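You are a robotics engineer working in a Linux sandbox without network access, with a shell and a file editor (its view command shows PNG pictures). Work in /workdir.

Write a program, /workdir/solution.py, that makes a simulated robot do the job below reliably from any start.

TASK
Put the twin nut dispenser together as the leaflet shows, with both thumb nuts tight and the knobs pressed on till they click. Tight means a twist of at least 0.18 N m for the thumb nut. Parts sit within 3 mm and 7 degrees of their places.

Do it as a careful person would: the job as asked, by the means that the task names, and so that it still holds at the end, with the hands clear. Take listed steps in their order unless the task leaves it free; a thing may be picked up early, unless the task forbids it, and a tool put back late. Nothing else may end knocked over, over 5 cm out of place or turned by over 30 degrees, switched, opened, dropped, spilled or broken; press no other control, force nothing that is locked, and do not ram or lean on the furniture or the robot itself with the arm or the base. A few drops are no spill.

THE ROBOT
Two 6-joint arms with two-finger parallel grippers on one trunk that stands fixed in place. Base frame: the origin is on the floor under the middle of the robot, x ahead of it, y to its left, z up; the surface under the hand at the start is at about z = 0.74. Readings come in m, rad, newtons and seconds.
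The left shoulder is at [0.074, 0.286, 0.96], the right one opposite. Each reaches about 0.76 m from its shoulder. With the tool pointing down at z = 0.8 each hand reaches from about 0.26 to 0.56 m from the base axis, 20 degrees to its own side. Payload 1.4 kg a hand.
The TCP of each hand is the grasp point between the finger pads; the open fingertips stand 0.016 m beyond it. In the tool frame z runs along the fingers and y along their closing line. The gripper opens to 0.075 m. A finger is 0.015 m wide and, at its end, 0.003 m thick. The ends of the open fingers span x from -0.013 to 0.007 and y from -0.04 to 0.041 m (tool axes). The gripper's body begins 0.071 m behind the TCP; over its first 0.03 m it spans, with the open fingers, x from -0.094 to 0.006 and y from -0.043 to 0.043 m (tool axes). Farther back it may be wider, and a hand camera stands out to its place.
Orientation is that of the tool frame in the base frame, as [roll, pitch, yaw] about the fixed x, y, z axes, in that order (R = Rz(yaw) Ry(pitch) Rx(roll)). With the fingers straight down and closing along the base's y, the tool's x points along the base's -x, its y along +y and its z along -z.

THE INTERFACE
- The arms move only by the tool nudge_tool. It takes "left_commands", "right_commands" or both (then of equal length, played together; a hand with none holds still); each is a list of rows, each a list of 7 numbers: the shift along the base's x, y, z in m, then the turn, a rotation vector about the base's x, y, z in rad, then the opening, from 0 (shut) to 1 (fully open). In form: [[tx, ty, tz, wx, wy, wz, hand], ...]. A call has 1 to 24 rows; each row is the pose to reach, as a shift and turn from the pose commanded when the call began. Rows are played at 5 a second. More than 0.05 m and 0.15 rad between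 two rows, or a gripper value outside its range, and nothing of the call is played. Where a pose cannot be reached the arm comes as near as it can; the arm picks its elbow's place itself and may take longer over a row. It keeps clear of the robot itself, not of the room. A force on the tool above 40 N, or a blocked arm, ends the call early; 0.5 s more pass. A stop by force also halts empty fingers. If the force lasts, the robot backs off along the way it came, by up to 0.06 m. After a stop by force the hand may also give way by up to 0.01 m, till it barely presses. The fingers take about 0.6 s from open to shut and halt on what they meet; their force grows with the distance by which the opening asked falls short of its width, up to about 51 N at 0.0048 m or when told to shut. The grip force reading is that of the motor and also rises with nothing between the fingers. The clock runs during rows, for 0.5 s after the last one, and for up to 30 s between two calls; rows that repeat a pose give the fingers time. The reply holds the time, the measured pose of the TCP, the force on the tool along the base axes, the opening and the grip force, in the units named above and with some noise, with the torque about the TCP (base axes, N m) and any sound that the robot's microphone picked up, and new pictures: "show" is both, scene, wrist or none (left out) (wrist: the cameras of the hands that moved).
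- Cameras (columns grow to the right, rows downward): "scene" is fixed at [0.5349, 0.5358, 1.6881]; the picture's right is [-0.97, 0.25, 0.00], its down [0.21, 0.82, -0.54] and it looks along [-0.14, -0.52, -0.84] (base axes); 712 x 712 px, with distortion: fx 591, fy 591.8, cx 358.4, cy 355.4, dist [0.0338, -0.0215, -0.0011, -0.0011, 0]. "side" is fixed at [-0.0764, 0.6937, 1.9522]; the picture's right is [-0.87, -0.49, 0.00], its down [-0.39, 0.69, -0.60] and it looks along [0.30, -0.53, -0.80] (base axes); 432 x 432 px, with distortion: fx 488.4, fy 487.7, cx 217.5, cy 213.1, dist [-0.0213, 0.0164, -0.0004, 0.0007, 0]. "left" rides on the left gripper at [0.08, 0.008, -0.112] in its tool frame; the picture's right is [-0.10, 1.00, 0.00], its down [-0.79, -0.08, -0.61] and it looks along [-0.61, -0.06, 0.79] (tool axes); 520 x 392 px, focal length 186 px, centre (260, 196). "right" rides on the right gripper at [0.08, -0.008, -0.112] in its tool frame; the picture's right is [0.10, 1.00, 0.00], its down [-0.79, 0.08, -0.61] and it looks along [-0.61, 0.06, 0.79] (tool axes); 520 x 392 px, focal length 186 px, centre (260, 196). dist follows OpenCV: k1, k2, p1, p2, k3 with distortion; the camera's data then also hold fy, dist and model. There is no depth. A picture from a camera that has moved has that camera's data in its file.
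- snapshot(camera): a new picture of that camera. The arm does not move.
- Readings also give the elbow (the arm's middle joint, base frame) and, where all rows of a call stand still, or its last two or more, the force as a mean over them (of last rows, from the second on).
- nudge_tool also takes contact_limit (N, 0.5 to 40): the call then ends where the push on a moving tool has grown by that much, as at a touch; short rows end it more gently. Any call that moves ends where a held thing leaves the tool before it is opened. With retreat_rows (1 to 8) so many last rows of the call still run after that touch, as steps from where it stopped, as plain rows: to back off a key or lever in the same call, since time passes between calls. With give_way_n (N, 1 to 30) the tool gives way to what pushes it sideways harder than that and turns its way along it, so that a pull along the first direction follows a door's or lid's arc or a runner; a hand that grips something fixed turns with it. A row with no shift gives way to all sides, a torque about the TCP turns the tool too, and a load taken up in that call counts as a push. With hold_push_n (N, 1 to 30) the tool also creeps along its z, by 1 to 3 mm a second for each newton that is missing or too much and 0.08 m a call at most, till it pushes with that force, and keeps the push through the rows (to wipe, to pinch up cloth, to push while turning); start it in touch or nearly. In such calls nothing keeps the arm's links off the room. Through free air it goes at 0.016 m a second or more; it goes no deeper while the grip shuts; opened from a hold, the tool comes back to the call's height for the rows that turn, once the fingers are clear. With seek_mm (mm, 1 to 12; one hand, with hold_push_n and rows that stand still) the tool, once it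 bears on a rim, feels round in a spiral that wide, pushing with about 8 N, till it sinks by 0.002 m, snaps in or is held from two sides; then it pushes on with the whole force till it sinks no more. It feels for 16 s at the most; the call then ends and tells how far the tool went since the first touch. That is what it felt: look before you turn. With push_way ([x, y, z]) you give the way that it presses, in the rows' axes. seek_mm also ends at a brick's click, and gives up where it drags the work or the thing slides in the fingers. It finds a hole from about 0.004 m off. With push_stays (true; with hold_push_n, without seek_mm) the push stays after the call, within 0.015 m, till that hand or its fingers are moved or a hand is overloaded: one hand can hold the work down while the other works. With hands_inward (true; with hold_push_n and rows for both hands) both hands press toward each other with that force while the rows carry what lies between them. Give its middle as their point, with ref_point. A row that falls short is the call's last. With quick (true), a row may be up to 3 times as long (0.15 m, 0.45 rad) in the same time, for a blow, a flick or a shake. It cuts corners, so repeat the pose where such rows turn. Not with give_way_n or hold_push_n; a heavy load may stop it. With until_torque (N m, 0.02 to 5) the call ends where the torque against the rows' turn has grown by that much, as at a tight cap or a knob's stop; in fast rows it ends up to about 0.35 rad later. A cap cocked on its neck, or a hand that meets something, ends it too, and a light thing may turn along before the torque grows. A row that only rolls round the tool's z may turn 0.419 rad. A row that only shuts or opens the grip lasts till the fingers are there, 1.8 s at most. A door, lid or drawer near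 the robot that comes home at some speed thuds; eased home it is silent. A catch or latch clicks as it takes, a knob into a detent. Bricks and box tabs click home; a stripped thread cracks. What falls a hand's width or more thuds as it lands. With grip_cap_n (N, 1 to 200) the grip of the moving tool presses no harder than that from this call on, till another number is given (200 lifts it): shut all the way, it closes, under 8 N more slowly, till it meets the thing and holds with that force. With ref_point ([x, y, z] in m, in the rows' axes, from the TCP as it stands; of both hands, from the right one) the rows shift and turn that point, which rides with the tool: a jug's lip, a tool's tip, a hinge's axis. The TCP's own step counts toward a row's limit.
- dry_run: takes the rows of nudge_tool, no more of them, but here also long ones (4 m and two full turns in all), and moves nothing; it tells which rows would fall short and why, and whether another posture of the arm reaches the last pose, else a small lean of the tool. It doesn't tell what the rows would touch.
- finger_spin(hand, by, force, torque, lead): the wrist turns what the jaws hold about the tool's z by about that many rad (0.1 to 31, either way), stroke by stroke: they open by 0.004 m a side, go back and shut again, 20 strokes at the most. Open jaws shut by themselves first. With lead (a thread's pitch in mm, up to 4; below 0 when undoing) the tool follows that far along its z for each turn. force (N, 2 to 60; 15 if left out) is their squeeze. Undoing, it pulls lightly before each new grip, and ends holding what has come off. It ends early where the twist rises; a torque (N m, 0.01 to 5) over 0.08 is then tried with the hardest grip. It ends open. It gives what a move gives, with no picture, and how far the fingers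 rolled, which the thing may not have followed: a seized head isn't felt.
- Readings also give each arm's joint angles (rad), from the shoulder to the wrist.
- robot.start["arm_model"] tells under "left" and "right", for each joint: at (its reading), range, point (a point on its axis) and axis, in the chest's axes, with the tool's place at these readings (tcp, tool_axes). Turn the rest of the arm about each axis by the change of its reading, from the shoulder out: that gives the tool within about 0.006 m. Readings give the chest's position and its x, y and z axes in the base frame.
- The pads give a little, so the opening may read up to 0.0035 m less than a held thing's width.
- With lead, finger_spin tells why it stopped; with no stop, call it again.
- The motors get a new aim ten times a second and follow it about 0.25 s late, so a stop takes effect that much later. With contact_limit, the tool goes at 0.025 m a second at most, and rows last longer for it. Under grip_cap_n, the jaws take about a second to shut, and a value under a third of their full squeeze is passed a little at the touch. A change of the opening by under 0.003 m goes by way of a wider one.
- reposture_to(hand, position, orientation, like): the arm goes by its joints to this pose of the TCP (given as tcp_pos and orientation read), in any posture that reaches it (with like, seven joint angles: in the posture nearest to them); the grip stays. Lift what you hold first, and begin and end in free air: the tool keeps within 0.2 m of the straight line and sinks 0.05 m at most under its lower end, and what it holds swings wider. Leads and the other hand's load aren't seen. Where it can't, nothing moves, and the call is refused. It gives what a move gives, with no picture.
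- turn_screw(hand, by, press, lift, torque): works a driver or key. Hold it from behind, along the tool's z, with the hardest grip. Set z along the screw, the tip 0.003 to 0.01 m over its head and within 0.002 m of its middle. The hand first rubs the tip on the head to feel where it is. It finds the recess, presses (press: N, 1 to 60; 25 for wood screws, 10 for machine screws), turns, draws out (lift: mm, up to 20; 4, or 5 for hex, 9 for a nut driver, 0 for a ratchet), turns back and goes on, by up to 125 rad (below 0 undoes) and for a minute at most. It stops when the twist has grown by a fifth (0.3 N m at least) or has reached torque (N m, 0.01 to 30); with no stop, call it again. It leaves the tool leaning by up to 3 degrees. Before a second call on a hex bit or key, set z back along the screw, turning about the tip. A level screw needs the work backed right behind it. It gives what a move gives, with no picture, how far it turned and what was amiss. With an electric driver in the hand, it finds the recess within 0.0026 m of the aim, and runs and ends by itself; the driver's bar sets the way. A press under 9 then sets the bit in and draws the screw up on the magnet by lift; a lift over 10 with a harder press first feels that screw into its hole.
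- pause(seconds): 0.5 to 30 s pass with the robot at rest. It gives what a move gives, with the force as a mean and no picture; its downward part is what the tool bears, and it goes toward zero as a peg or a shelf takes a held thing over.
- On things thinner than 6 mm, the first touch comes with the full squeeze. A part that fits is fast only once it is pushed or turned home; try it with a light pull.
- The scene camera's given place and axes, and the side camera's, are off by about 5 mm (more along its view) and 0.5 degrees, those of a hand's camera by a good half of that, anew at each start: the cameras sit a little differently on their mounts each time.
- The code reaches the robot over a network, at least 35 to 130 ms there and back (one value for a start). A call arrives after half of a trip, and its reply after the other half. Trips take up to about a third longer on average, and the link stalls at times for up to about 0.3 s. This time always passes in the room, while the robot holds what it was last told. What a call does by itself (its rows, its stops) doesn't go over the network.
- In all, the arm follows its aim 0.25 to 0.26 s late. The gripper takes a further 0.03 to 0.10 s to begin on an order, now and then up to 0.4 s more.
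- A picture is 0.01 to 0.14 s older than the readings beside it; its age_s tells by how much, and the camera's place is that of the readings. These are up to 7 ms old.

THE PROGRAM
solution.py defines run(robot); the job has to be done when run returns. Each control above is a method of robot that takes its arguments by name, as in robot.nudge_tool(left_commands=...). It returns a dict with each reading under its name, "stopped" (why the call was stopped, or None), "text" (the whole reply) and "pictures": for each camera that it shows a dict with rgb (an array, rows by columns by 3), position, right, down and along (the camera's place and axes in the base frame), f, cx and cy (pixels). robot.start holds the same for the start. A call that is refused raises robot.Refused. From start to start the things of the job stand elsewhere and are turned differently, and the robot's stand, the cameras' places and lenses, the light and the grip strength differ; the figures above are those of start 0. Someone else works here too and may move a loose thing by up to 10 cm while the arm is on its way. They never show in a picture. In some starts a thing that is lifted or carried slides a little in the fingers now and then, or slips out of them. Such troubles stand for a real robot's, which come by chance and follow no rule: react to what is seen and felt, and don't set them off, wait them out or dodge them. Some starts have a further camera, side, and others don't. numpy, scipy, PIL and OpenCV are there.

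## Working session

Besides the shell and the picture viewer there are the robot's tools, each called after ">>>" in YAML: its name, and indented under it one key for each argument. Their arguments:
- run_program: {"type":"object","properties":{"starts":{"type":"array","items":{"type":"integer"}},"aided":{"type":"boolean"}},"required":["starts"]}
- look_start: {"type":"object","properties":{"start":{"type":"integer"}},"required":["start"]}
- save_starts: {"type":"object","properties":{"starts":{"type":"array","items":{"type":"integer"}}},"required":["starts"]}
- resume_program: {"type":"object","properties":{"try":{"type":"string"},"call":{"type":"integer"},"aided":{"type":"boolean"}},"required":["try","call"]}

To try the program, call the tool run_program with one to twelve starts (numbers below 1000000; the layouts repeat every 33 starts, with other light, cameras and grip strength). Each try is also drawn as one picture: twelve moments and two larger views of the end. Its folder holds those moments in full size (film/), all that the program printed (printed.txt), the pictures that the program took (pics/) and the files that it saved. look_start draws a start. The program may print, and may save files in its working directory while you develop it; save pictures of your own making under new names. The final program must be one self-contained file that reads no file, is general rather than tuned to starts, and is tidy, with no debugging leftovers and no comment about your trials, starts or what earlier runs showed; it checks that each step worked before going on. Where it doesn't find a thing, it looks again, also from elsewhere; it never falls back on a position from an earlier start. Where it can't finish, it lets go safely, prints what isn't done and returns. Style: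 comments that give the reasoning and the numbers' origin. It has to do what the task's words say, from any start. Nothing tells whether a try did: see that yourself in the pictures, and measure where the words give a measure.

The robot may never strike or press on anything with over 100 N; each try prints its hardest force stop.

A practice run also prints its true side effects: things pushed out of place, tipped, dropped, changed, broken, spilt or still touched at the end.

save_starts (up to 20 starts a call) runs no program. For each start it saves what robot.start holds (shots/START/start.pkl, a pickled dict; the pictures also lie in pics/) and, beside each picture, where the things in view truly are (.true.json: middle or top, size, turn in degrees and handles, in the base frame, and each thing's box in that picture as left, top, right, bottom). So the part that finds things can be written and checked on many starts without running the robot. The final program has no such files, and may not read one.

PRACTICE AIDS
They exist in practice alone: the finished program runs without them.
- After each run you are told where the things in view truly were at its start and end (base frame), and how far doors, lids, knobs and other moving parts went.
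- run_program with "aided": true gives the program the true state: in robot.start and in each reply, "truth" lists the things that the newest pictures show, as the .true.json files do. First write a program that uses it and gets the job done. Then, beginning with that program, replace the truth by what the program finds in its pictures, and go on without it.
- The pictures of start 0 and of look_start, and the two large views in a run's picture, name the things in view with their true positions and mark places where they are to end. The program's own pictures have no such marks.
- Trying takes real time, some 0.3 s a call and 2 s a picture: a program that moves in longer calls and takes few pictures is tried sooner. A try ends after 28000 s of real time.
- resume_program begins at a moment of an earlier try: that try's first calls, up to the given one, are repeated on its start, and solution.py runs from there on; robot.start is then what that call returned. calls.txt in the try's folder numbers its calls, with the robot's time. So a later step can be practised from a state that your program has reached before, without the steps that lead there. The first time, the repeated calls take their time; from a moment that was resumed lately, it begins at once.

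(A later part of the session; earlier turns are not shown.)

```bash
cd /workdir && cat src/70_hands.py src/65_eyes.py
```

```text
# ------------------------------------------------------------------ taking and placing parts

# For each part: the squeeze (N), and how near (mm, along its x and y) it is brought to its seat before it is
# let in. That is a little under half of what the seat and its chamfers catch.
HANDLING = {STAND: (200,), CUP: (15, 1.0, 1.0), PLATE: (38, 0.8, 0.8), NUT: (30, 0.7, 0.7), HOUSING: (25, 1.2, 1.2),
            WHEEL: (18, 1.4, 0.8), KNOB: (38, 0.8, 0.8), HOPPER: (25, 1.1, 1.1), RED_LID: (25, 1.2, 1.2),
            GREEN_LID: (25, 1.2, 1.2), RED_TICKET: (10, 0.7, 0.9), GREEN_TICKET: (10, 0.7, 0.9)}
GAP = 4 * MM


class Hands(Eyes):
    def approach(self, arm, body, grip):
        """Brings the open fingers round a part, having seen from just above it that it is still there."""
        def above(margin):
            T = body.pose() @ grip.T
            top = apply(body.pose(), body.kind.mesh.points)[:, 2].max()
            return shifted(T, (max(top - apply(T, (0, 0, 0.016))[2], 0) + margin) * EZ)

        self.use(arm)
        expected, lost = body.middle(), self.world.missing()
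        self.travel(arm, above(0.025), grip.opening, show="wrist")
        quality = self.look(arm.name, body).get(body, 1)
        if quality < 0.4 and not body.parent:
            body.trust = 0
            body.refuted.append(expected)
        elif quality < 0.25 and body.kind not in TICKETS:
            self.world.mislay(body)
        if self.world.missing() != lost:
            self.world.discover(self.view, 0.55)
            raise Trouble("something has been moved")
        if self.world.review(self.view, body) or norm(body.middle() - expected) > 0.02:
            raise Trouble("the %s lies otherwise than it seemed" % body.kind.name)
        self.line(arm, above(0.008), body.pose() @ grip.T)
        self.steer(arm, body.pose() @ grip.T, np.eye(4), spread((2, 3, 1.8), 3), tries=3)
        if norm((body.pose() @ grip.T - arm.pose())[:3, 3]) > 8 * MM:
            self.withdraw(arm)
            arm.astray = True
            raise Trouble("the fingers do not get round the " + body.kind.name)

    def shut(self, arm, body, grip):
        self.fingers(arm, 0, grip_cap_n=HANDLING[body.kind][0])
        if abs(arm.width - grip.width) > min(4 * MM, 0.6 * grip.width):
            self.world.stir(body)
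            raise Trouble("the fingers missed the " + body.kind.name)

    def pick(self, arm, body, grip):
        self.approach(arm, body, grip)
        self.shut(arm, body, grip)
        body.source = body.parent and Seat(body.kind, body.parent, body.local, 10)
        self.world.take(arm, body, grip)
        self.line(arm, shifted(arm.pose(), 0.035 * (body.source.pose()[:3, 2] if body.source else EZ)), show="wrist")
        self.watch(arm, 0.2)

    def watch(self, arm, slide, *others):
        """Looks at the held part, which may have slid a little."""
        self.world.stir(arm.held, slide)
        return self.look(arm.name, arm.held, *others).get(arm.held, 1)

    def let_go(self, arm, opening):
        """Opens the fingers once the arm has stopped pushing."""
        arm.held, arm.load = None, np.zeros(6)
        self.play(arm, [arm.q + arm.sag] * 2, [0, opening])

    def put_down(self, arm, pose):
        body = arm.held
        self.travel(arm, shifted(pose, 0.025 * EZ) @ inverse(body.local), show="wrist")
        self.watch(arm, 0.3)
        self.line(arm, shifted(pose, -3 * MM * EZ) @ inverse(body.local), speed=0.25, free=False)
        place = shifted(pose, (body.pose() - pose)[:3, 3] * (1, 1, 0))
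        self.let_go(arm, arm.grip.ajar)
        self.world.lay(body, place, 3, 3)
        body.trust = self.world.SURE
        self.withdraw(arm, show="wrist")
        if self.look(arm.name, body).get(body, 1) < 0.4:
            self.world.mislay(body)

    def draw(self, arm, body, pose, drag):
        """Sets the hopper in the hand over a body, at this pose, and draws the body over the table with it."""
        hopper, expected = arm.held, body.middle()
        self.travel(arm, shifted(pose, 0.035 * EZ) @ inverse(hopper.local), show="wrist")
        self.watch(arm, 0.3, body)
        pose = shifted(pose, (body.middle() - expected) * (1, 1, 0))
        for shift in 0.028 * EZ, *np.linspace(0 * drag, drag, 2 + int(norm(drag) / 0.04)):
            self.line(arm, shifted(pose, shift) @ inverse(hopper.local), speed=0.3)
            self.steer(arm, shifted(pose, shift), hopper.local, spread((3, 3, 2), 3), tries=2)
        # The body trails at the hopper's wall.
        self.world.lay(body, shifted(body.pose(), drag * (1 - 0.015 / norm(drag))), 12, 0)
        self.line(arm, shifted(arm.pose(), 0.045 * EZ))

    @staticmethod
    def aim(arm, seat, height):
        """The tool's pose that holds its part this far out of the seat."""
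        return seat.pose() @ frame(height * EZ) @ inverse(arm.held.local)

    @staticmethod
    def stroke(arm):
        """The joints' turns that take the held part a metre along its z. A joint that moves stops a little off its
        aim and spoils what it has been steered to, so as few take part as keep the stroke fairly straight.
        Upward, the shoulder does it alone."""
        pose = arm.held.pose()
        J, weights = arm.steering(pose), np.array([1, 1, 30, 0.05, 0.05, 0.05])

        def plan(joints):
            A = J[:, joints] * weights[:, None]
            turn = np.linalg.solve(A.T @ A + 1e-4 * np.eye(len(joints)), A[2]) @ np.eye(6)[joints]
            turn /= (J @ turn)[2]
            scatter = (J[:2] - np.outer(J[:2] @ turn, J[2]))[:, joints] * SCATTER[joints]
            return norm(np.r_[scatter.ravel(), 2 * MM * J[:2] @ turn, 0.3 * MM * J[3:5] @ turn]), turn

        return min(map(plan, [[1]] if pose[2, 2] > 0.7 else SUBSETS), key=lambda entry: entry[0])[1]

    def line_up(self, arm, seat, stroke, aside):
        """Brings the held part to just before its seat, by eye, and gives the point that it is aimed at. One camera
        judges distance worst, so after a miss the part is brought aside (mm) along the line of sight."""
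        kind = seat.kind
        _, x, y = HANDLING[kind]
        size = kind.radius / MM
        slack = spread((x, y, 1.8), np.array([min(1.5 / size, 0.035)] * 2 + [1.2 * y / size if kind.period else 0.3]) / DEG)
        sight = apply(inverse(seat.pose()), self.world.cameras[arm.name].pose()[:3, 3]) * (1, 1, 0)
        mouth = frame(seat.entry * EZ + aside * MM * sight / norm(sight) * (x, y, 0))
        self.line(arm, self.aim(arm, seat, seat.entry + GAP + 2 * MM), speed=0.3)
        self.steer(arm, seat.pose() @ mouth, arm.held.local, 2 * slack, stroke, GAP, 2)
        for _ in range(3):
            self.watch(arm, 0.12, seat.parent)
            if self.steer(arm, seat.pose() @ mouth, arm.held.local, slack, stroke, GAP, 6) < 4 * MM:
                break
        return mouth[:2, 3]

    def rub(self, arm, push, miss=(0, 0)):
        """Pushes the held part in with this force (N), while a force that is just enough to stir the wrist circles
        round it: so it slides down a chamfer. A steady pull takes it back by as much as it missed its aim."""
        t, J, stroke = np.arange(13), arm.steering(arm.held.pose()), self.stroke(arm)
        side = np.interp(t, (0, 10, 12), (0.9, 1.7, 0))
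        twist = 0.2 * np.sin(1.9 * t) * (t < 11) * (arm.held.kind.period > 0)
        loads = np.c_[side * np.cos(1.2 * t), side * np.sin(1.2 * t), np.full(13, -push), np.zeros((13, 2)), twist]
        loads[:, :2] -= np.clip(np.linalg.solve(J[:2] / STIFFNESS @ J[:2].T, miss), -1.5, 1.5)
        lead = -0.6 * np.sign(stroke) * (abs(stroke) > 0.7) * arm.band
        self.play(arm, arm.q + arm.sag + lead + loads @ J / STIFFNESS)

    def enter(self, arm, seat, stroke, aim):
        """Lets the part into the mouth of its seat, and feels for it if the part comes down on the rim."""
        def entered():
            return seat.offset(arm.held)[2] < seat.entry - 3.5 * MM

        self.follow(arm, [arm.q + stroke * (seat.entry - seat.offset(arm.held)[2] - 6 * MM)], 0.12, free=False)
        if not entered():
            self.rub(arm, 3, seat.offset(arm.held)[:2] - aim)
        return entered()

    def sink(self, arm, seat):
        """Takes a part that has entered to the bottom of its seat."""
        for shake in False, True:
            if shake:
                self.rub(arm, 3.5, seat.offset(arm.held)[:2])
            self.line(arm, self.aim(arm, seat, -3 * MM), speed=0.25, free=False, show="wrist")
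            quality = self.watch(arm, 0.3, seat.parent)
            offset = seat.offset(arm.held)
            if offset[2] < 3 * MM:
                break
        # What is this far in and upright will drop the rest of the way.
        return (offset[2] < max(3 * MM, seat.entry - 0.014) and norm(offset[:2]) < 4.5 * MM
                and seat.tilt(arm.held) < 12 * DEG and quality > 0.35)

    def press(self, arm, seat, aim):
        """Presses a knob along its shaft till it clicks. That takes some 4 N; from about 9 N on the stand would tip.

        The wheel has 5 mm of play, so a knob that stops farther out than that has met the shaft's end."""
        force, rubbed = 2, False
        for _ in range(12):
            before, J = seat.offset(arm.held)[2], arm.steering(arm.held.pose())
            ahead = self.led(arm, [arm.q - np.linalg.solve(J, 2 * MM * np.eye(6)[2])])[0] - force * J[2] / STIFFNESS
            self.play(arm, [(arm.command + ahead) / 2, ahead, ahead])
            depth = seat.offset(arm.held)[2]
            stuck = before - depth < 1.2 * MM
            if "snap" in self.heard or force > 7.5 or depth < -0.011 or (stuck and rubbed and depth > 4 * MM):
                break
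            if stuck and depth > 4 * MM:
                self.rub(arm, 3, seat.offset(arm.held)[:2] - aim)
                rubbed = True
            elif stuck:
                force += 1.5
        return "snap" in self.heard

    def insert(self, arm, seat):
        body, arm.target, self.heard = arm.held, seat, ""
        self.travel(arm, self.aim(arm, seat, seat.entry + HOVER), show="wrist")
        self.watch(arm, 0.25, seat.parent)
        for aside in 0, 1.4, -1.4, 0, 3, -3:
            if not self.world.stand.trust:
                raise Trouble("the stand has been moved")
            stroke = self.stroke(arm)
            aim = self.line_up(arm, seat, stroke, aside)
            if self.enter(arm, seat, stroke, aim) and (self.press(arm, seat, aim) if seat.kind is KNOB else self.sink(arm, seat)):
                break
            out = seat.entry + 0.012 - seat.offset(body)[2]
            self.line(arm, shifted(arm.pose(), out * seat.pose()[:3, 2]), speed=0.3, show="wrist")
            self.world.stir(seat.parent, 0.2)
            self.watch(arm, 0.6, seat.parent)
        else:
            raise Trouble("the %s does not go in" % seat.kind.name)
        self.leave(arm, seat)

    def leave(self, arm, seat):
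        """Lets go of a part at its seat, and sees that it sits there."""
        body, loose = arm.held, (2, 8, 2) if seat.kind is WHEEL else 2
        self.let_go(arm, arm.grip.ajar)
        body.parent, body.local = seat.parent, seat.local
        self.world.belief.forget(body, spread(1.5, loose))
        self.withdraw(arm, show="both")
        quality = self.look(arm.name, body).get(body, 1)
        afar = self.look("scene").get(body, 0)
        offset = seat.offset(body)
        if quality < 0.3 and afar < 0.3:
            self.world.mislay(body)
            raise Trouble("the %s is not in its seat" % body.kind.name)
        askew = offset[2] > 3.5 * MM or norm(offset[:2]) > 4.5 * MM or seat.tilt(body) > 7 * DEG
        if askew and quality > 0.6 and seat.kind is not KNOB:
            raise Trouble("the %s sits askew" % body.kind.name)
        self.world.belief.impose(body, seat.pose(), spread((1.2, 1.2, 0.4), np.multiply(loose, (0.5, 0.7, 1))), seat.pose())

    def sweep(self, nut):
        """The arm, grip and stretch of yaws that turn a nut the farthest in one stroke, clockwise from above."""
        best, yaws = (0.5,), -np.arange(48) * 15 * DEG
        for arm in self.world.arms.values():
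            room = Room(self.world, arm, [nut], other_arm=False)
            for grip in GRIPS[NUT]:
                poses = nut.pose() @ hinge(2, yaws) @ grip.T
                costs = np.tile(posture_cost(room, poses[:24], [0 * EZ, 0.035 * EZ], grip.opening), 2)
                onward = (costs[1:] < 2.5) & (abs(np.diff(arm.solve(poses)[0], axis=0)).max(1) < 0.5)
                for first in np.flatnonzero(costs[:24] < 2.5):
                    steps = np.argmin(np.r_[onward[first:first + 14], False])
                    worth = steps - grip.tilt / 12 - costs[first:first + steps + 1].mean()
                    if steps > 1 and worth + 9 > best[0]:
                        best = worth + 9, arm, grip, yaws[first], steps * 15 * DEG
        if len(best) == 1:
            raise Trouble("no room to turn the thumb nut")
        return best[1:]

    def swing(self, arm, nut, grip, start, end, speed, rise=0.0):
        """Commands that take the tool round a nut from one yaw to another, in an arch that rises so high."""
        turns = hinge(2, np.linspace(start, end, 15))
        turns[1:-1, 2, 3] = rise
        path = self.paced(arm, arm.solve(nut.pose() @ turns @ grip.T)[0], speed)
        return self.led(arm, [*path, path[-1]])

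    def tighten(self, nut, bottom):
        """Screws a nut down its 6 turns of 1 mm. At the end the pads slip on it, at about 0.4 N m: that is twice
        the twist asked for, and too little to turn the stand. The joints' friction reads as up to 0.16 N m.

        Slipping pads soon roll off the nut, so the last turns go bit by bit, and the twist is read after each."""
        arm, grip, first, span = self.sweep(nut)
        self.world.belief.attach(nut, nut.parent, nut.pose() @ hinge(2, first))
        self.approach(arm, nut, grip)
        left = bottom.offset(nut)[2] / MM
        while True:
            self.shut(arm, nut, grip)
            near = left - span / (2 * np.pi) < 0.5
            yaws = -np.r_[0, np.linspace(20 * DEG, span, int(span / (45 * DEG)) + 1)] if near else (0, -span)
            for start, end in zip(yaws, yaws[1:]):
                self.play(arm, self.swing(arm, nut, grip, start, end, 1.6 if near else 2.1), quick=True)
                left -= (start - end) / (2 * np.pi)
                twist = self.reply[arm.name + "_moment"][2]
                if twist > 0.19:
                    break
            nut.local[2, 3] = bottom.local[2, 3] + max(left, 0) * MM
            # The proof is a high twist at the very start of a new grip.
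            tight = near and start == 0 and twist > 0.27
            if tight or left < -2.5:
                break
            self.play(arm, [arm.command, *self.swing(arm, nut, grip, end, 0, 2.7, 4 * MM)], grip.opening, quick=True)
            self.steer(arm, nut.pose() @ grip.T, np.eye(4), spread((2.5, 3, 2.2), 4), tries=2)
        self.let_go(arm, grip.opening)
        self.world.stir(self.world.stand, 0.15)
        self.world.belief.loosen(nut, spread((0, 0, 2), 0))
        self.withdraw(arm, show="both")
        self.look(arm.name, self.world.stand)
        return tight

    def grasp_for(self, poses):
        """The arm and grip that can follow the stand through the most of these poses, and through how many."""
        stand, best = self.world.stand, (-np.inf, None, None, 0)
        for arm in self.world.arms.values():
            room = Room(self.world, arm, [b for b in self.world.bodies if b.root() is stand], other_arm=False)
            for grip in GRIPS[STAND]:
                costs = posture_cost(room, poses @ grip.T, [0 * EZ, 0.045 * EZ], grip.opening)
                smooth = abs(np.diff(arm.solve(poses @ grip.T)[0], axis=0)).max(1) < 0.4
                count = np.argmin(np.r_[(costs < 2) & np.r_[True, smooth], False])
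                if count > 1 and count - abs(grip.tilt) / 6 - costs[:count].mean() > best[0]:
                    best = count - abs(grip.tilt) / 6 - costs[:count].mean(), arm, grip, count
        if not best[1]:
            raise Trouble("no grip can turn the stand")
        return best[1:]

    def twirl(self, poses):
        """Slides the stand through as many of these poses as one grip allows. It weighs over 2 kg, too much to carry,
        so the hand takes 12 N of that off the table and leads by the friction that is left."""
        stand, flat = self.world.stand, [0, 1, 5]
        arm, grip, count = self.grasp_for(poses)
        self.approach(arm, stand, grip)
        self.shut(arm, stand, grip)
        hold = inverse(stand.pose()) @ arm.pose()
        wrench = np.array([0, 0, 12, 0, 0, np.sign(difference(poses[1], poses[0])[5])], float)
        for piece in np.array_split(poses[1:count], count // 2):
            path, J = arm.solve(piece @ hold)[0], arm.steering(frame(stand.pose()[:3, 3]))
            arm.load = wrench @ J / STIFFNESS
            self.follow(arm, path, 0.6, free=False)
            wrench[flat] += 0.6 * np.linalg.solve(J[flat] / STIFFNESS @ J[flat].T, J[flat] @ (path[-1] - arm.q))
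            pose = arm.pose() @ inverse(hold)
            self.world.lay(stand, planar(*pose[:2, 3], TABLE, yaw_of(pose)), 6, 5)
        self.play(arm, np.linspace(arm.command, arm.q + arm.sag, 5))
        self.let_go(arm, grip.opening)
        self.withdraw(arm, show="both")
        self.look(arm.name, stand)
        self.look("scene", stand)


# ------------------------------------------------------------------ looking

def polar(arm, azimuth, radius, height, tilt):
    """A tool pose in front of an arm's foot; the azimuth (degrees) counts away from the other arm."""
    return (frame(arm.foot * (1, 1, 0)) @ hinge(2, -arm.side * azimuth * DEG) @ frame((radius, 0, height))
            @ hinge(1, -tilt * DEG) @ DOWN)


# From these poses the hands' cameras cover the table, and pass 0.1 m above the tallest part.
SURVEY = [(-45, 0.30, 1.0, 0), (-15, 0.36, 1.02, 12), (10, 0.24, 0.98, -5), (30, 0.36, 1.02, 12), (60, 0.30, 1.0, 0)]
PARK = 35, 0.2, 1.05, 10


class Eyes(Mover):
    def look(self, camera, *watched, fingers=False):
        """Takes in the last reply's picture from this camera, or else a new one."""
        picture = self.pictures.pop(camera, None) or self.robot.snapshot(camera=camera)["pictures"][camera]
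        self.view, seen = self.world.absorb(camera, picture, watched, fingers)
        return seen

    def park(self, *arms):
        for arm in arms:
            if norm(arm.pose()[:3, 3] - polar(arm, *PARK)[:3, 3]) > 0.05:
                self.travel(arm, polar(arm, *PARK))

    def use(self, arm):
        """Gets the other arm out of the way."""
        self.park(*[other for other in self.world.arms.values() if other is not arm])

    def overview(self, least):
        """Searches the pictures of the fixed cameras."""
        for camera in "scene", "side":
            if camera in self.robot.start["pictures"]:
                self.look(camera)
                self.world.discover(self.view, least)

    def tour(self, least, done=lambda: False):
        """Searches the table with both hands' cameras."""
        arms = self.world.arms
        for poses in zip(SURVEY, SURVEY[::-1]):
            if not done():
                self.both([polar(arm, *pose) for arm, pose in zip(arms.values(), poses)], show="wrist")
                for name in arms:
                    self.look(name, fingers=True)
                    self.world.discover(self.view, least)

    def inspect(self, point, least):
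        """Searches round a point of the table from close by."""
        arm = min(self.world.arms.values(), key=lambda a: norm((point - a.foot)[:2]))
        x, y, _ = point - arm.foot
        self.use(arm)
        # The camera looks 37 degrees ahead of the fingers.
        pose = polar(arm, np.clip(-arm.side * np.arctan2(y, x) / DEG, -80, 80), np.clip(np.hypot(x, y) - 0.12, 0.2, 0.44), 0.94, 0)
        room = Room(self.world, arm)
        for rise in 0, 0.05, 0.1:
            if room.clearance(arm.solve(shifted(pose, rise * EZ)[None])[0], OPEN)[0] > 0.03:
                self.travel(arm, shifted(pose, rise * EZ), OPEN, show="wrist")
                self.look(arm.name)
                self.world.discover(self.view, least)
                break

    def survey(self):
        """The first look round: it finds the kit, and shows how the arms and cameras differ from their readings."""
        world = self.world
        self.overview(0.55)
        for name in world.arms:
            self.look(name, fingers=True)
        self.both([polar(arm, *PARK) for arm in world.arms.values()], show="scene")
        self.overview(0.55)
        self.tour(0.55)
        self.locate([world.stand])
        # Only small features tell the stand's front from its back.
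        self.inspect(world.stand.middle(), 0.55)
        world.review(self.view, world.stand)
        for body in world.missing(world.SURE):
            if 0 < body.trust <= world.SURE and body.kind not in SCENERY:
                self.inspect(body.middle(), 0.55)

    def locate(self, bodies, needed=True):
        """Looks until these bodies are found: where they were last, from the fixed cameras, then all over."""
        world = self.world

        def lost():
            return [body.root() for body in bodies if not body.root().trust]

        for least in 0.55, 0.42, 0.3:
            for body in lost():
                if body in lost() and body.middle()[2] > TABLE / 2:
                    body.fallen |= least < 0.5
                    self.inspect(body.middle(), least)
            if lost():
                self.park(*world.arms.values())
                self.overview(least)
                self.tour(least, lambda: not lost())
        if needed and lost():
            raise Trouble("cannot find the " + lost()[0].kind.name)
```

```bash
cd /workdir && cat src/10_geom.py src/20_parts.py
```

```text
import cv2
import numpy as np
from scipy.spatial import KDTree
from scipy.spatial.transform import Rotation

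MM = 0.001
DEG = np.pi / 180
EX, EY, EZ = np.eye(3)
TABLE = 0.74
# Materials. VAGUE hides what is behind it but has no edges that could be trusted.
NOTHING, VAGUE, BLACK, ORANGE, METAL, WHITE, BLUE, RED, GREEN, CLEAR, WOOD, YELLOW = range(12)


# ------------------------------------------------------------------ rigid motions

def rot(vector):
    return cv2.Rodrigues(np.asarray(vector, float).reshape(3, 1))[0]


def rotvec(matrix):
    return Rotation.from_matrix(matrix).as_rotvec()


def frame(p=(0, 0, 0), R=None):
    T = np.eye(4)
    T[:3, 3] = p
    if R is not None:
        T[:3, :3] = R
    return T


def turned(vector):
    return frame(R=rot(vector))


def at(x, y, z):
    return frame(np.array([x, y, z]) * MM)


def planar(x, y, z, yaw):
    return frame((x, y, z), rot(yaw * EZ))


def inverse(T):
    return frame(-T[:3, :3].T @ T[:3, 3], T[:3, :3].T)


def apply(T, points):
    """The points moved by T, which may be a stack of poses."""
    points = np.asarray(points, float)
    shift = T[..., :3, 3] if points.ndim == 1 else T[..., None, :3, 3]
    return points @ np.swapaxes(T[..., :3, :3], -1, -2) + shift


def hinge(axis, angle, place=(0, 0, 0)):
    """Poses at a place, turned about axis 0, 1 or 2 by each of the angles."""
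    i, j = (axis + 1) % 3, (axis + 2) % 3
    T = np.tile(frame(place), np.shape(angle) + (1, 1))
    T[..., i, i] = T[..., j, j] = np.cos(angle)
    T[..., j, i] = np.sin(angle)
    T[..., i, j] = -T[..., j, i]
    return T


def adjoint(T):
    """Takes a small step (shift, turn) in T's own axes to the same motion about the outer origin."""
    A = np.kron(np.eye(2), T[:3, :3])
    A[:3, 3:] = np.cross(T[:3, 3], T[:3, :3].T).T
    return A


def stepped(step):
    return frame(step[:3], rot(step[3:]))


def step_of(T):
    return np.r_[T[:3, 3], rotvec(T[:3, :3])]


def shifted(T, shift):
    return frame(shift) @ T


def nudged(T, step):
    """T shifted by step[:3] and turned about its own origin by step[3:], both in the outer axes."""
    return frame(T[:3, 3] + step[:3], rot(step[3:]) @ T[:3, :3])


def difference(A, B):
    """The step that nudges B onto A."""
    return np.r_[A[:3, 3] - B[:3, 3], rotvec(A[:3, :3] @ B[:3, :3].T)]


def yaw_of(T):
    return np.arctan2(T[1, 0], T[0, 0])


def wrap(angle, period=2 * np.pi):
    return (angle + period / 2) % period - period / 2


def norm(v):
    return float(np.linalg.norm(v))


def ramp(x, zero, one):
    return np.clip((x - zero) / (one - zero), 0, 1)


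def spread(shift, turn):
    """Six standard deviations from millimetres and degrees, each one number or three."""
    return np.r_[np.broadcast_to(shift, 3) * MM, np.broadcast_to(turn, 3) * DEG]


# ------------------------------------------------------------------ meshes (given in mm)

def circle(r, z, x=0, y=0, n=24):
    a = (np.arange(n) / n - 1 / 8) * 2 * np.pi
    return np.c_[x + r * np.cos(a), y + r * np.sin(a), np.full(n, z)]


def rectangle(w, d, z, x=0, y=0, n=4):
    corners = np.array([[1, -1], [1, 1], [-1, 1], [-1, -1], [1, -1]]) * [w / 2, d / 2] + [x, y]
    t = np.arange(n) * 4 / n
    return np.c_[np.interp(t, range(5), corners[:, 0]), np.interp(t, range(5), corners[:, 1]), np.full(n, z)]


def loft(stuff, *rings, tube=False):
    """A solid skinned over rings that run up its outside (and, for a tube, down its inside)."""
    n, m = len(rings[0]), len(rings)
    faces = []
    for k in range(m if tube else m - 1):
        a, b = k * n, (k + 1) % m * n
        for i in range(n):
            j = (i + 1) % n
            faces += [(a + i, a + j, b + j), (a + i, b + j, b + i)]
    if not tube:
        top = (m - 1) * n
        for i in range(1, n - 1):
            faces += [(0, i + 1, i), (top, top + i, top + i + 1)]
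    return np.vstack(rings), np.array(faces), stuff


def block(stuff, x0, x1, y0, y1, z0, z1):
    return loft(stuff, *[rectangle(x1 - x0, y1 - y0, z, (x0 + x1) / 2, (y0 + y1) / 2) for z in (z0, z1)])


def lathe(stuff, profile, x=0, n=24, tube=False):
    return loft(stuff, *[circle(r, z, x, n=n) for r, z in profile], tube=tube)


def stack(stuff, profile, x=0, y=0, tube=False):
    return loft(stuff, *[rectangle(w, d, z, x, y) for w, d, z in profile], tube=tube)


def placed(solid, T):
    return apply(T, solid[0]), solid[1], solid[2]


class Mesh:
    """A union of solids, with the edges that can show in a picture."""

    def __init__(self, *solids):
        starts = np.cumsum([0] + [len(s[0]) for s in solids])
        self.points = np.vstack([s[0] for s in solids]) * MM
        self.faces = np.vstack([s[1] + k for s, k in zip(solids, starts)])
        self.stuff = np.concatenate([np.full(len(s[1]), s[2]) for s in solids])
        a, b, c = self.points[self.faces].transpose(1, 0, 2)
        self.normals = np.cross(b - a, c - a)
        self.normals /= np.linalg.norm(self.normals, axis=1, keepdims=True) + 1e-18
        sides = {}
        for f, (i, j, k) in enumerate(self.faces.tolist()):
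            for pair in (i, j), (j, k), (k, i):
                sides.setdefault((min(pair), max(pair)), []).append(f)
        edges = np.array([(*pair, *fs) for pair, fs in sides.items() if len(fs) == 2])
        bend = np.einsum("ij,ij->i", self.normals[edges[:, 2]], self.normals[edges[:, 3]])
        self.edges = edges[bend < 0.9995]
        # Gentler bends are facets of a round surface: they show only as its outline.
        self.sharp = bend[bend < 0.9995] < np.cos(24 * DEG)
        self.low, self.high = self.points.min(0), self.points.max(0)

    def specks(self, count):
        """Points spread as evenly as can be over the surface, and their materials."""
        random = np.random.default_rng(0)
        corners = self.points[self.faces]
        area = np.linalg.norm(np.cross(corners[:, 1] - corners[:, 0], corners[:, 2] - corners[:, 0]), axis=1)
        area *= np.where(self.stuff == VAGUE, 1e-9, 1)
        faces = random.choice(len(area), 30 * count, p=area / area.sum())
        points = np.einsum("ij,ijk->ik", random.dirichlet((1, 1, 1), len(faces)), corners[faces])
        chosen, apart = [], np.linalg.norm(points - points.mean(0), axis=1) + 1
        for _ in range(count):
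            chosen.append(apart.argmax())
            apart = np.minimum(apart, np.linalg.norm(points - points[chosen[-1]], axis=1))
        return points[chosen], self.stuff[faces[chosen]]


# ------------------------------------------------------------------ the kit
# Sizes are in mm, measured by fitting these models to pictures of the kit. Each part's axes are those that it
# has in the finished dispenser, seen from the front: x to the right, y to the back, z up from its underside.

ALONG_Y = turned(-90 * DEG * EX)
STUD, STATION = 118, 48
DECK, POST_TOP, PLATE_TOP, STUD_TOP = 16, 88, 98, 110


def stand_solids():
    yield stack(BLACK, [(269.5, 112, 3.5), (269.5, 112, DECK - 1.2), (267, 109.5, DECK)], 0, -11.6)
    for s in -1, 1:
        yield stack(ORANGE, [(22, 72, DECK), (22, 52, POST_TOP)], s * STUD)
        yield lathe(METAL, [(3, POST_TOP), (3, STUD_TOP - 1), (2, STUD_TOP)], s * STUD, n=16)
        yield lathe(BLACK, [(27.5, DECK), (27.5, 22.7), (23.4, 22.7), (23.4, DECK)], s * STATION, tube=True)
        yield stack(BLACK, [(61, 11, DECK), (61, 11, 26), (57, 7, 26), (57, 7, DECK)], s * STATION, -57, True)


def plate_solids():
    for s in -1, 1:
        yield loft(METAL, *[rectangle(85, 54, z, s * 42.5) for z in (0, 9.8)],
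                   *[rectangle(33.2, 33.2, z, s * STATION) for z in (9.8, 0)], tube=True)
        yield loft(METAL, *[rectangle(46, 54, z, s * 108, n=16) for z in (0, 9.8)],
                   *[circle(3.6, z, s * STUD, n=16) for z in (9.8, 0)], tube=True)


def housing_solids():
    yield stack(BLACK, [(27, 27, 0), (31.8, 31.8, 2), (31.8, 31.8, 23), (57.8, 47.8, 23), (57.8, 47.8, 36)])
    yield block(VAGUE, -25, 25, -20, 20, 36, 37)
    # The notched walls, section by section; their top is chamfered on the outside.
    top = [(-28.9, 61.4), (-27.4, 63.3), (-7.7, 63.3), (-6.6, 61.4), (-4.31, 57.2), (-4.3, 45.8)]
    sections = [np.array([(x, 19.9, 36), (x, 23.9, 36), (x, 23.9, min(z - 0.01, 61.4)), (x, 22.4 if z > 62 else 23.9, z),
                          (x, 19.9, z)]) for x, z in top + [(-x, z) for x, z in top[::-1]]]
    side = [rectangle(w, 39.8, z, 24.9 + w / 2) for w, z in ((4, 36), (4, 61.4), (2.5, 63.3))]
    for T in hinge(2, [0, np.pi]):
        yield placed(loft(BLACK, *sections), T)
        yield placed(loft(BLACK, *side), T)


def wheel_solids():
    """The wheel's origin is on its shaft, in the middle of the vanes."""
    solids = [lathe(WHITE, [(2.8, -44.7), (4.1, -43.2), (4.1, -18.2)], n=16), lathe(WHITE, [(4.1, 18.2), (4.1, 27.2)], n=16),
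              lathe(BLUE, [(7.8, -18.2), (7.8, 18.2)], n=16)]
    solids += [placed(block(BLUE, -19.8, 19.8, -1.3, 1.3, -18.2, 18.2), turned(k * 60 * DEG * EZ)) for k in range(3)]
    return [placed(solid, ALONG_Y) for solid in solids]


def hopper_solids():
    yield stack(CLEAR, [(64.8, 54.2, 0), (64.8, 54.2, 7.3), (85.5, 55.3, 39.4), (85.5, 55.3, 103.8)])
    yield stack(WHITE, [(85.8, 55.4, 103.8), (85.8, 55.4, 108.1), (85, 54.6, 108.1), (85, 54.6, 103.8)], tube=True)


def lid_solids(colour):
    yield stack(colour, [(74, 43.6, 0), (78.2, 47.8, 2), (78.2, 47.8, 8.5), (87.5, 56.7, 8.5), (87.5, 56.7, 11.8),
                         (35, 12.8, 11.8), (35, 12.8, 26.7), (33.4, 11.2, 27.7)])


def ticket_solids(colour):
    yield block(colour, -27.1, 27.1, -1.7, 1.7, 0, 42)
    yield block(YELLOW, 1.2, 23.7, -1.75, 0, 15.5, 37.2)


def leaflet_solids():
    """An A3 sheet that leans back by 30 degrees, and the foot that it stands on."""
    yield placed(block(WHITE, -210, 210, 0, 3, 0, 298), hinge(0, -30 * DEG, (0, 0, 2)))
    yield block(VAGUE, -210, 210, 10, 190, 0, 3)
    yield stack(VAGUE, [(300, 170, 3), (300, 10, 200)], 0, 125)


class Kind:
    """A part's shape, and the boxes (x0, x1, y0, y1, z0, z1) that the robot keeps clear of.

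    period is the turn about z after which it looks the same (0: it is round); rest is the height of its origin
    where it is laid out."""

    def __init__(self, name, solids, boxes=None, period=360, rest=0):
        self.name, self.solids, self.period, self.rest = name, list(solids), period * DEG, rest * MM
        self.mesh = Mesh(*self.solids)
        self.boxes = np.array(boxes).reshape(-1, 3, 2) * MM if boxes else np.c_[self.mesh.low, self.mesh.high][None]
        self.middle = (self.mesh.low + self.mesh.high) / 2
        self.radius = norm(self.mesh.high - self.mesh.low) / 2
        self.specks, self.speck_stuff = self.mesh.specks(48)


STAND = Kind("stand", stand_solids(), [
    (-135, 135, -68, 45, 0, 16), (-78, 78, -63, 28, 16, 26), (107, 129, -36, 36, 16, 52), (-129, -107, -36, 36, 16, 52),
    (107, 129, -31, 31, 52, 88), (-129, -107, -31, 31, 52, 88), (115, 121, -3, 3, 88, 110), (-121, -115, -3, 3, 88, 110)])
PLATE = Kind("bridge plate", plate_solids(), period=180)
CUP = Kind("cup", [lathe(WHITE, [(22, 0), (22.4, 8), (27.25, 41.6), (24.7, 41.6), (20, 4)], n=32)], period=0)
NUT = Kind("thumb nut", [lathe(BLACK, [(12.8, 5.4), (12.8, 15.4), (3.2, 15.9), (3.2, 5.4)], tube=True),
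                         lathe(WOOD, [(6.9, 0), (6.9, 5.4)], n=16)], period=0)
HOUSING = Kind("housing", housing_solids(), [
    (-15, 15, -15, 15, 0, 23), (-29, 29, -24, 24, 23, 40), (-29, -25, -24, 24, 40, 63), (25, 29, -24, 24, 40, 63),
    (-29, 29, -24, -20, 40, 63), (-29, 29, 20, 24, 40, 63)], 180)
WHEEL = Kind("paddle wheel", wheel_solids(), [(-20, 20, -19, 19, -18, 18), (-4, 4, -45, 27, -4, 4)], rest=17.8)
KNOB = Kind("knob", [lathe(ORANGE, [(15, 0), (15, 12.1), (13.3, 12.6), (13.3, 17.1), (12.6, 18)])], period=0)
HOPPER = Kind("hopper", hopper_solids(),
              [(-33, 33, -28, 28, 0, 10), (-38, 38, -28, 28, 10, 24), (-43, 43, -28, 28, 24, 108)], 180)
LID_BOXES = [(-38, 38, -23, 23, 0, 8), (-44, 44, -28.5, 28.5, 8, 12), (-17, 17, -6, 6, 12, 27)]
RED_LID = Kind("red lid", lid_solids(RED), LID_BOXES, 180)
GREEN_LID = Kind("green lid", lid_solids(GREEN), LID_BOXES, 180)
RED_TICKET = Kind("red ticket", ticket_solids(RED))
GREEN_TICKET = Kind("green ticket", ticket_solids(GREEN))
RACK = Kind("ticket rack", [block(VAGUE, -77, 77, -18, -3, 0, 18), block(VAGUE, -77, 77, 3, 18, 0, 18)])
LEAFLET = Kind("leaflet", leaflet_solids(), [(-210, 210, 0.577 * z, 190, z, z + 26) for z in range(0, 260, 26)])
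TICKETS, LIDS = (RED_TICKET, GREEN_TICKET), (RED_LID, GREEN_LID)


def lying(kind, tip, spin=0):
    """A part on the table with its middle over the origin, spun about its z and then tipped about x (degrees)."""
    T = hinge(0, tip * DEG) @ hinge(2, spin * DEG)
    return shifted(T, -apply(T, kind.middle) * (1, 1, 0) - apply(T, kind.mesh.points)[:, 2].min() * EZ)


# The other ways in which parts come to rest after a fall. The cup's and the nut's angles are those of their flanks.
TOPPLED = {kind: [lying(kind, *turn) for turn in turns] for kind, turns in {
    CUP: [(83,), (180,)], NUT: [(42.5,), (90,), (180,)], KNOB: [(90,), (180,)], HOUSING: [(90,), (90, 90), (180,)],
    HOPPER: [(90,), (90, 90)], RED_TICKET: [(90,), (-90,)], GREEN_TICKET: [(90,), (-90,)]}.items()}


def rests(kind, fallen):
    """The ways in which a part may lie on the table. A ticket cannot stand there."""
    return [frame(kind.rest * EZ)] * (kind not in TICKETS) + (TOPPLED.get(kind, []) if fallen else [])
```

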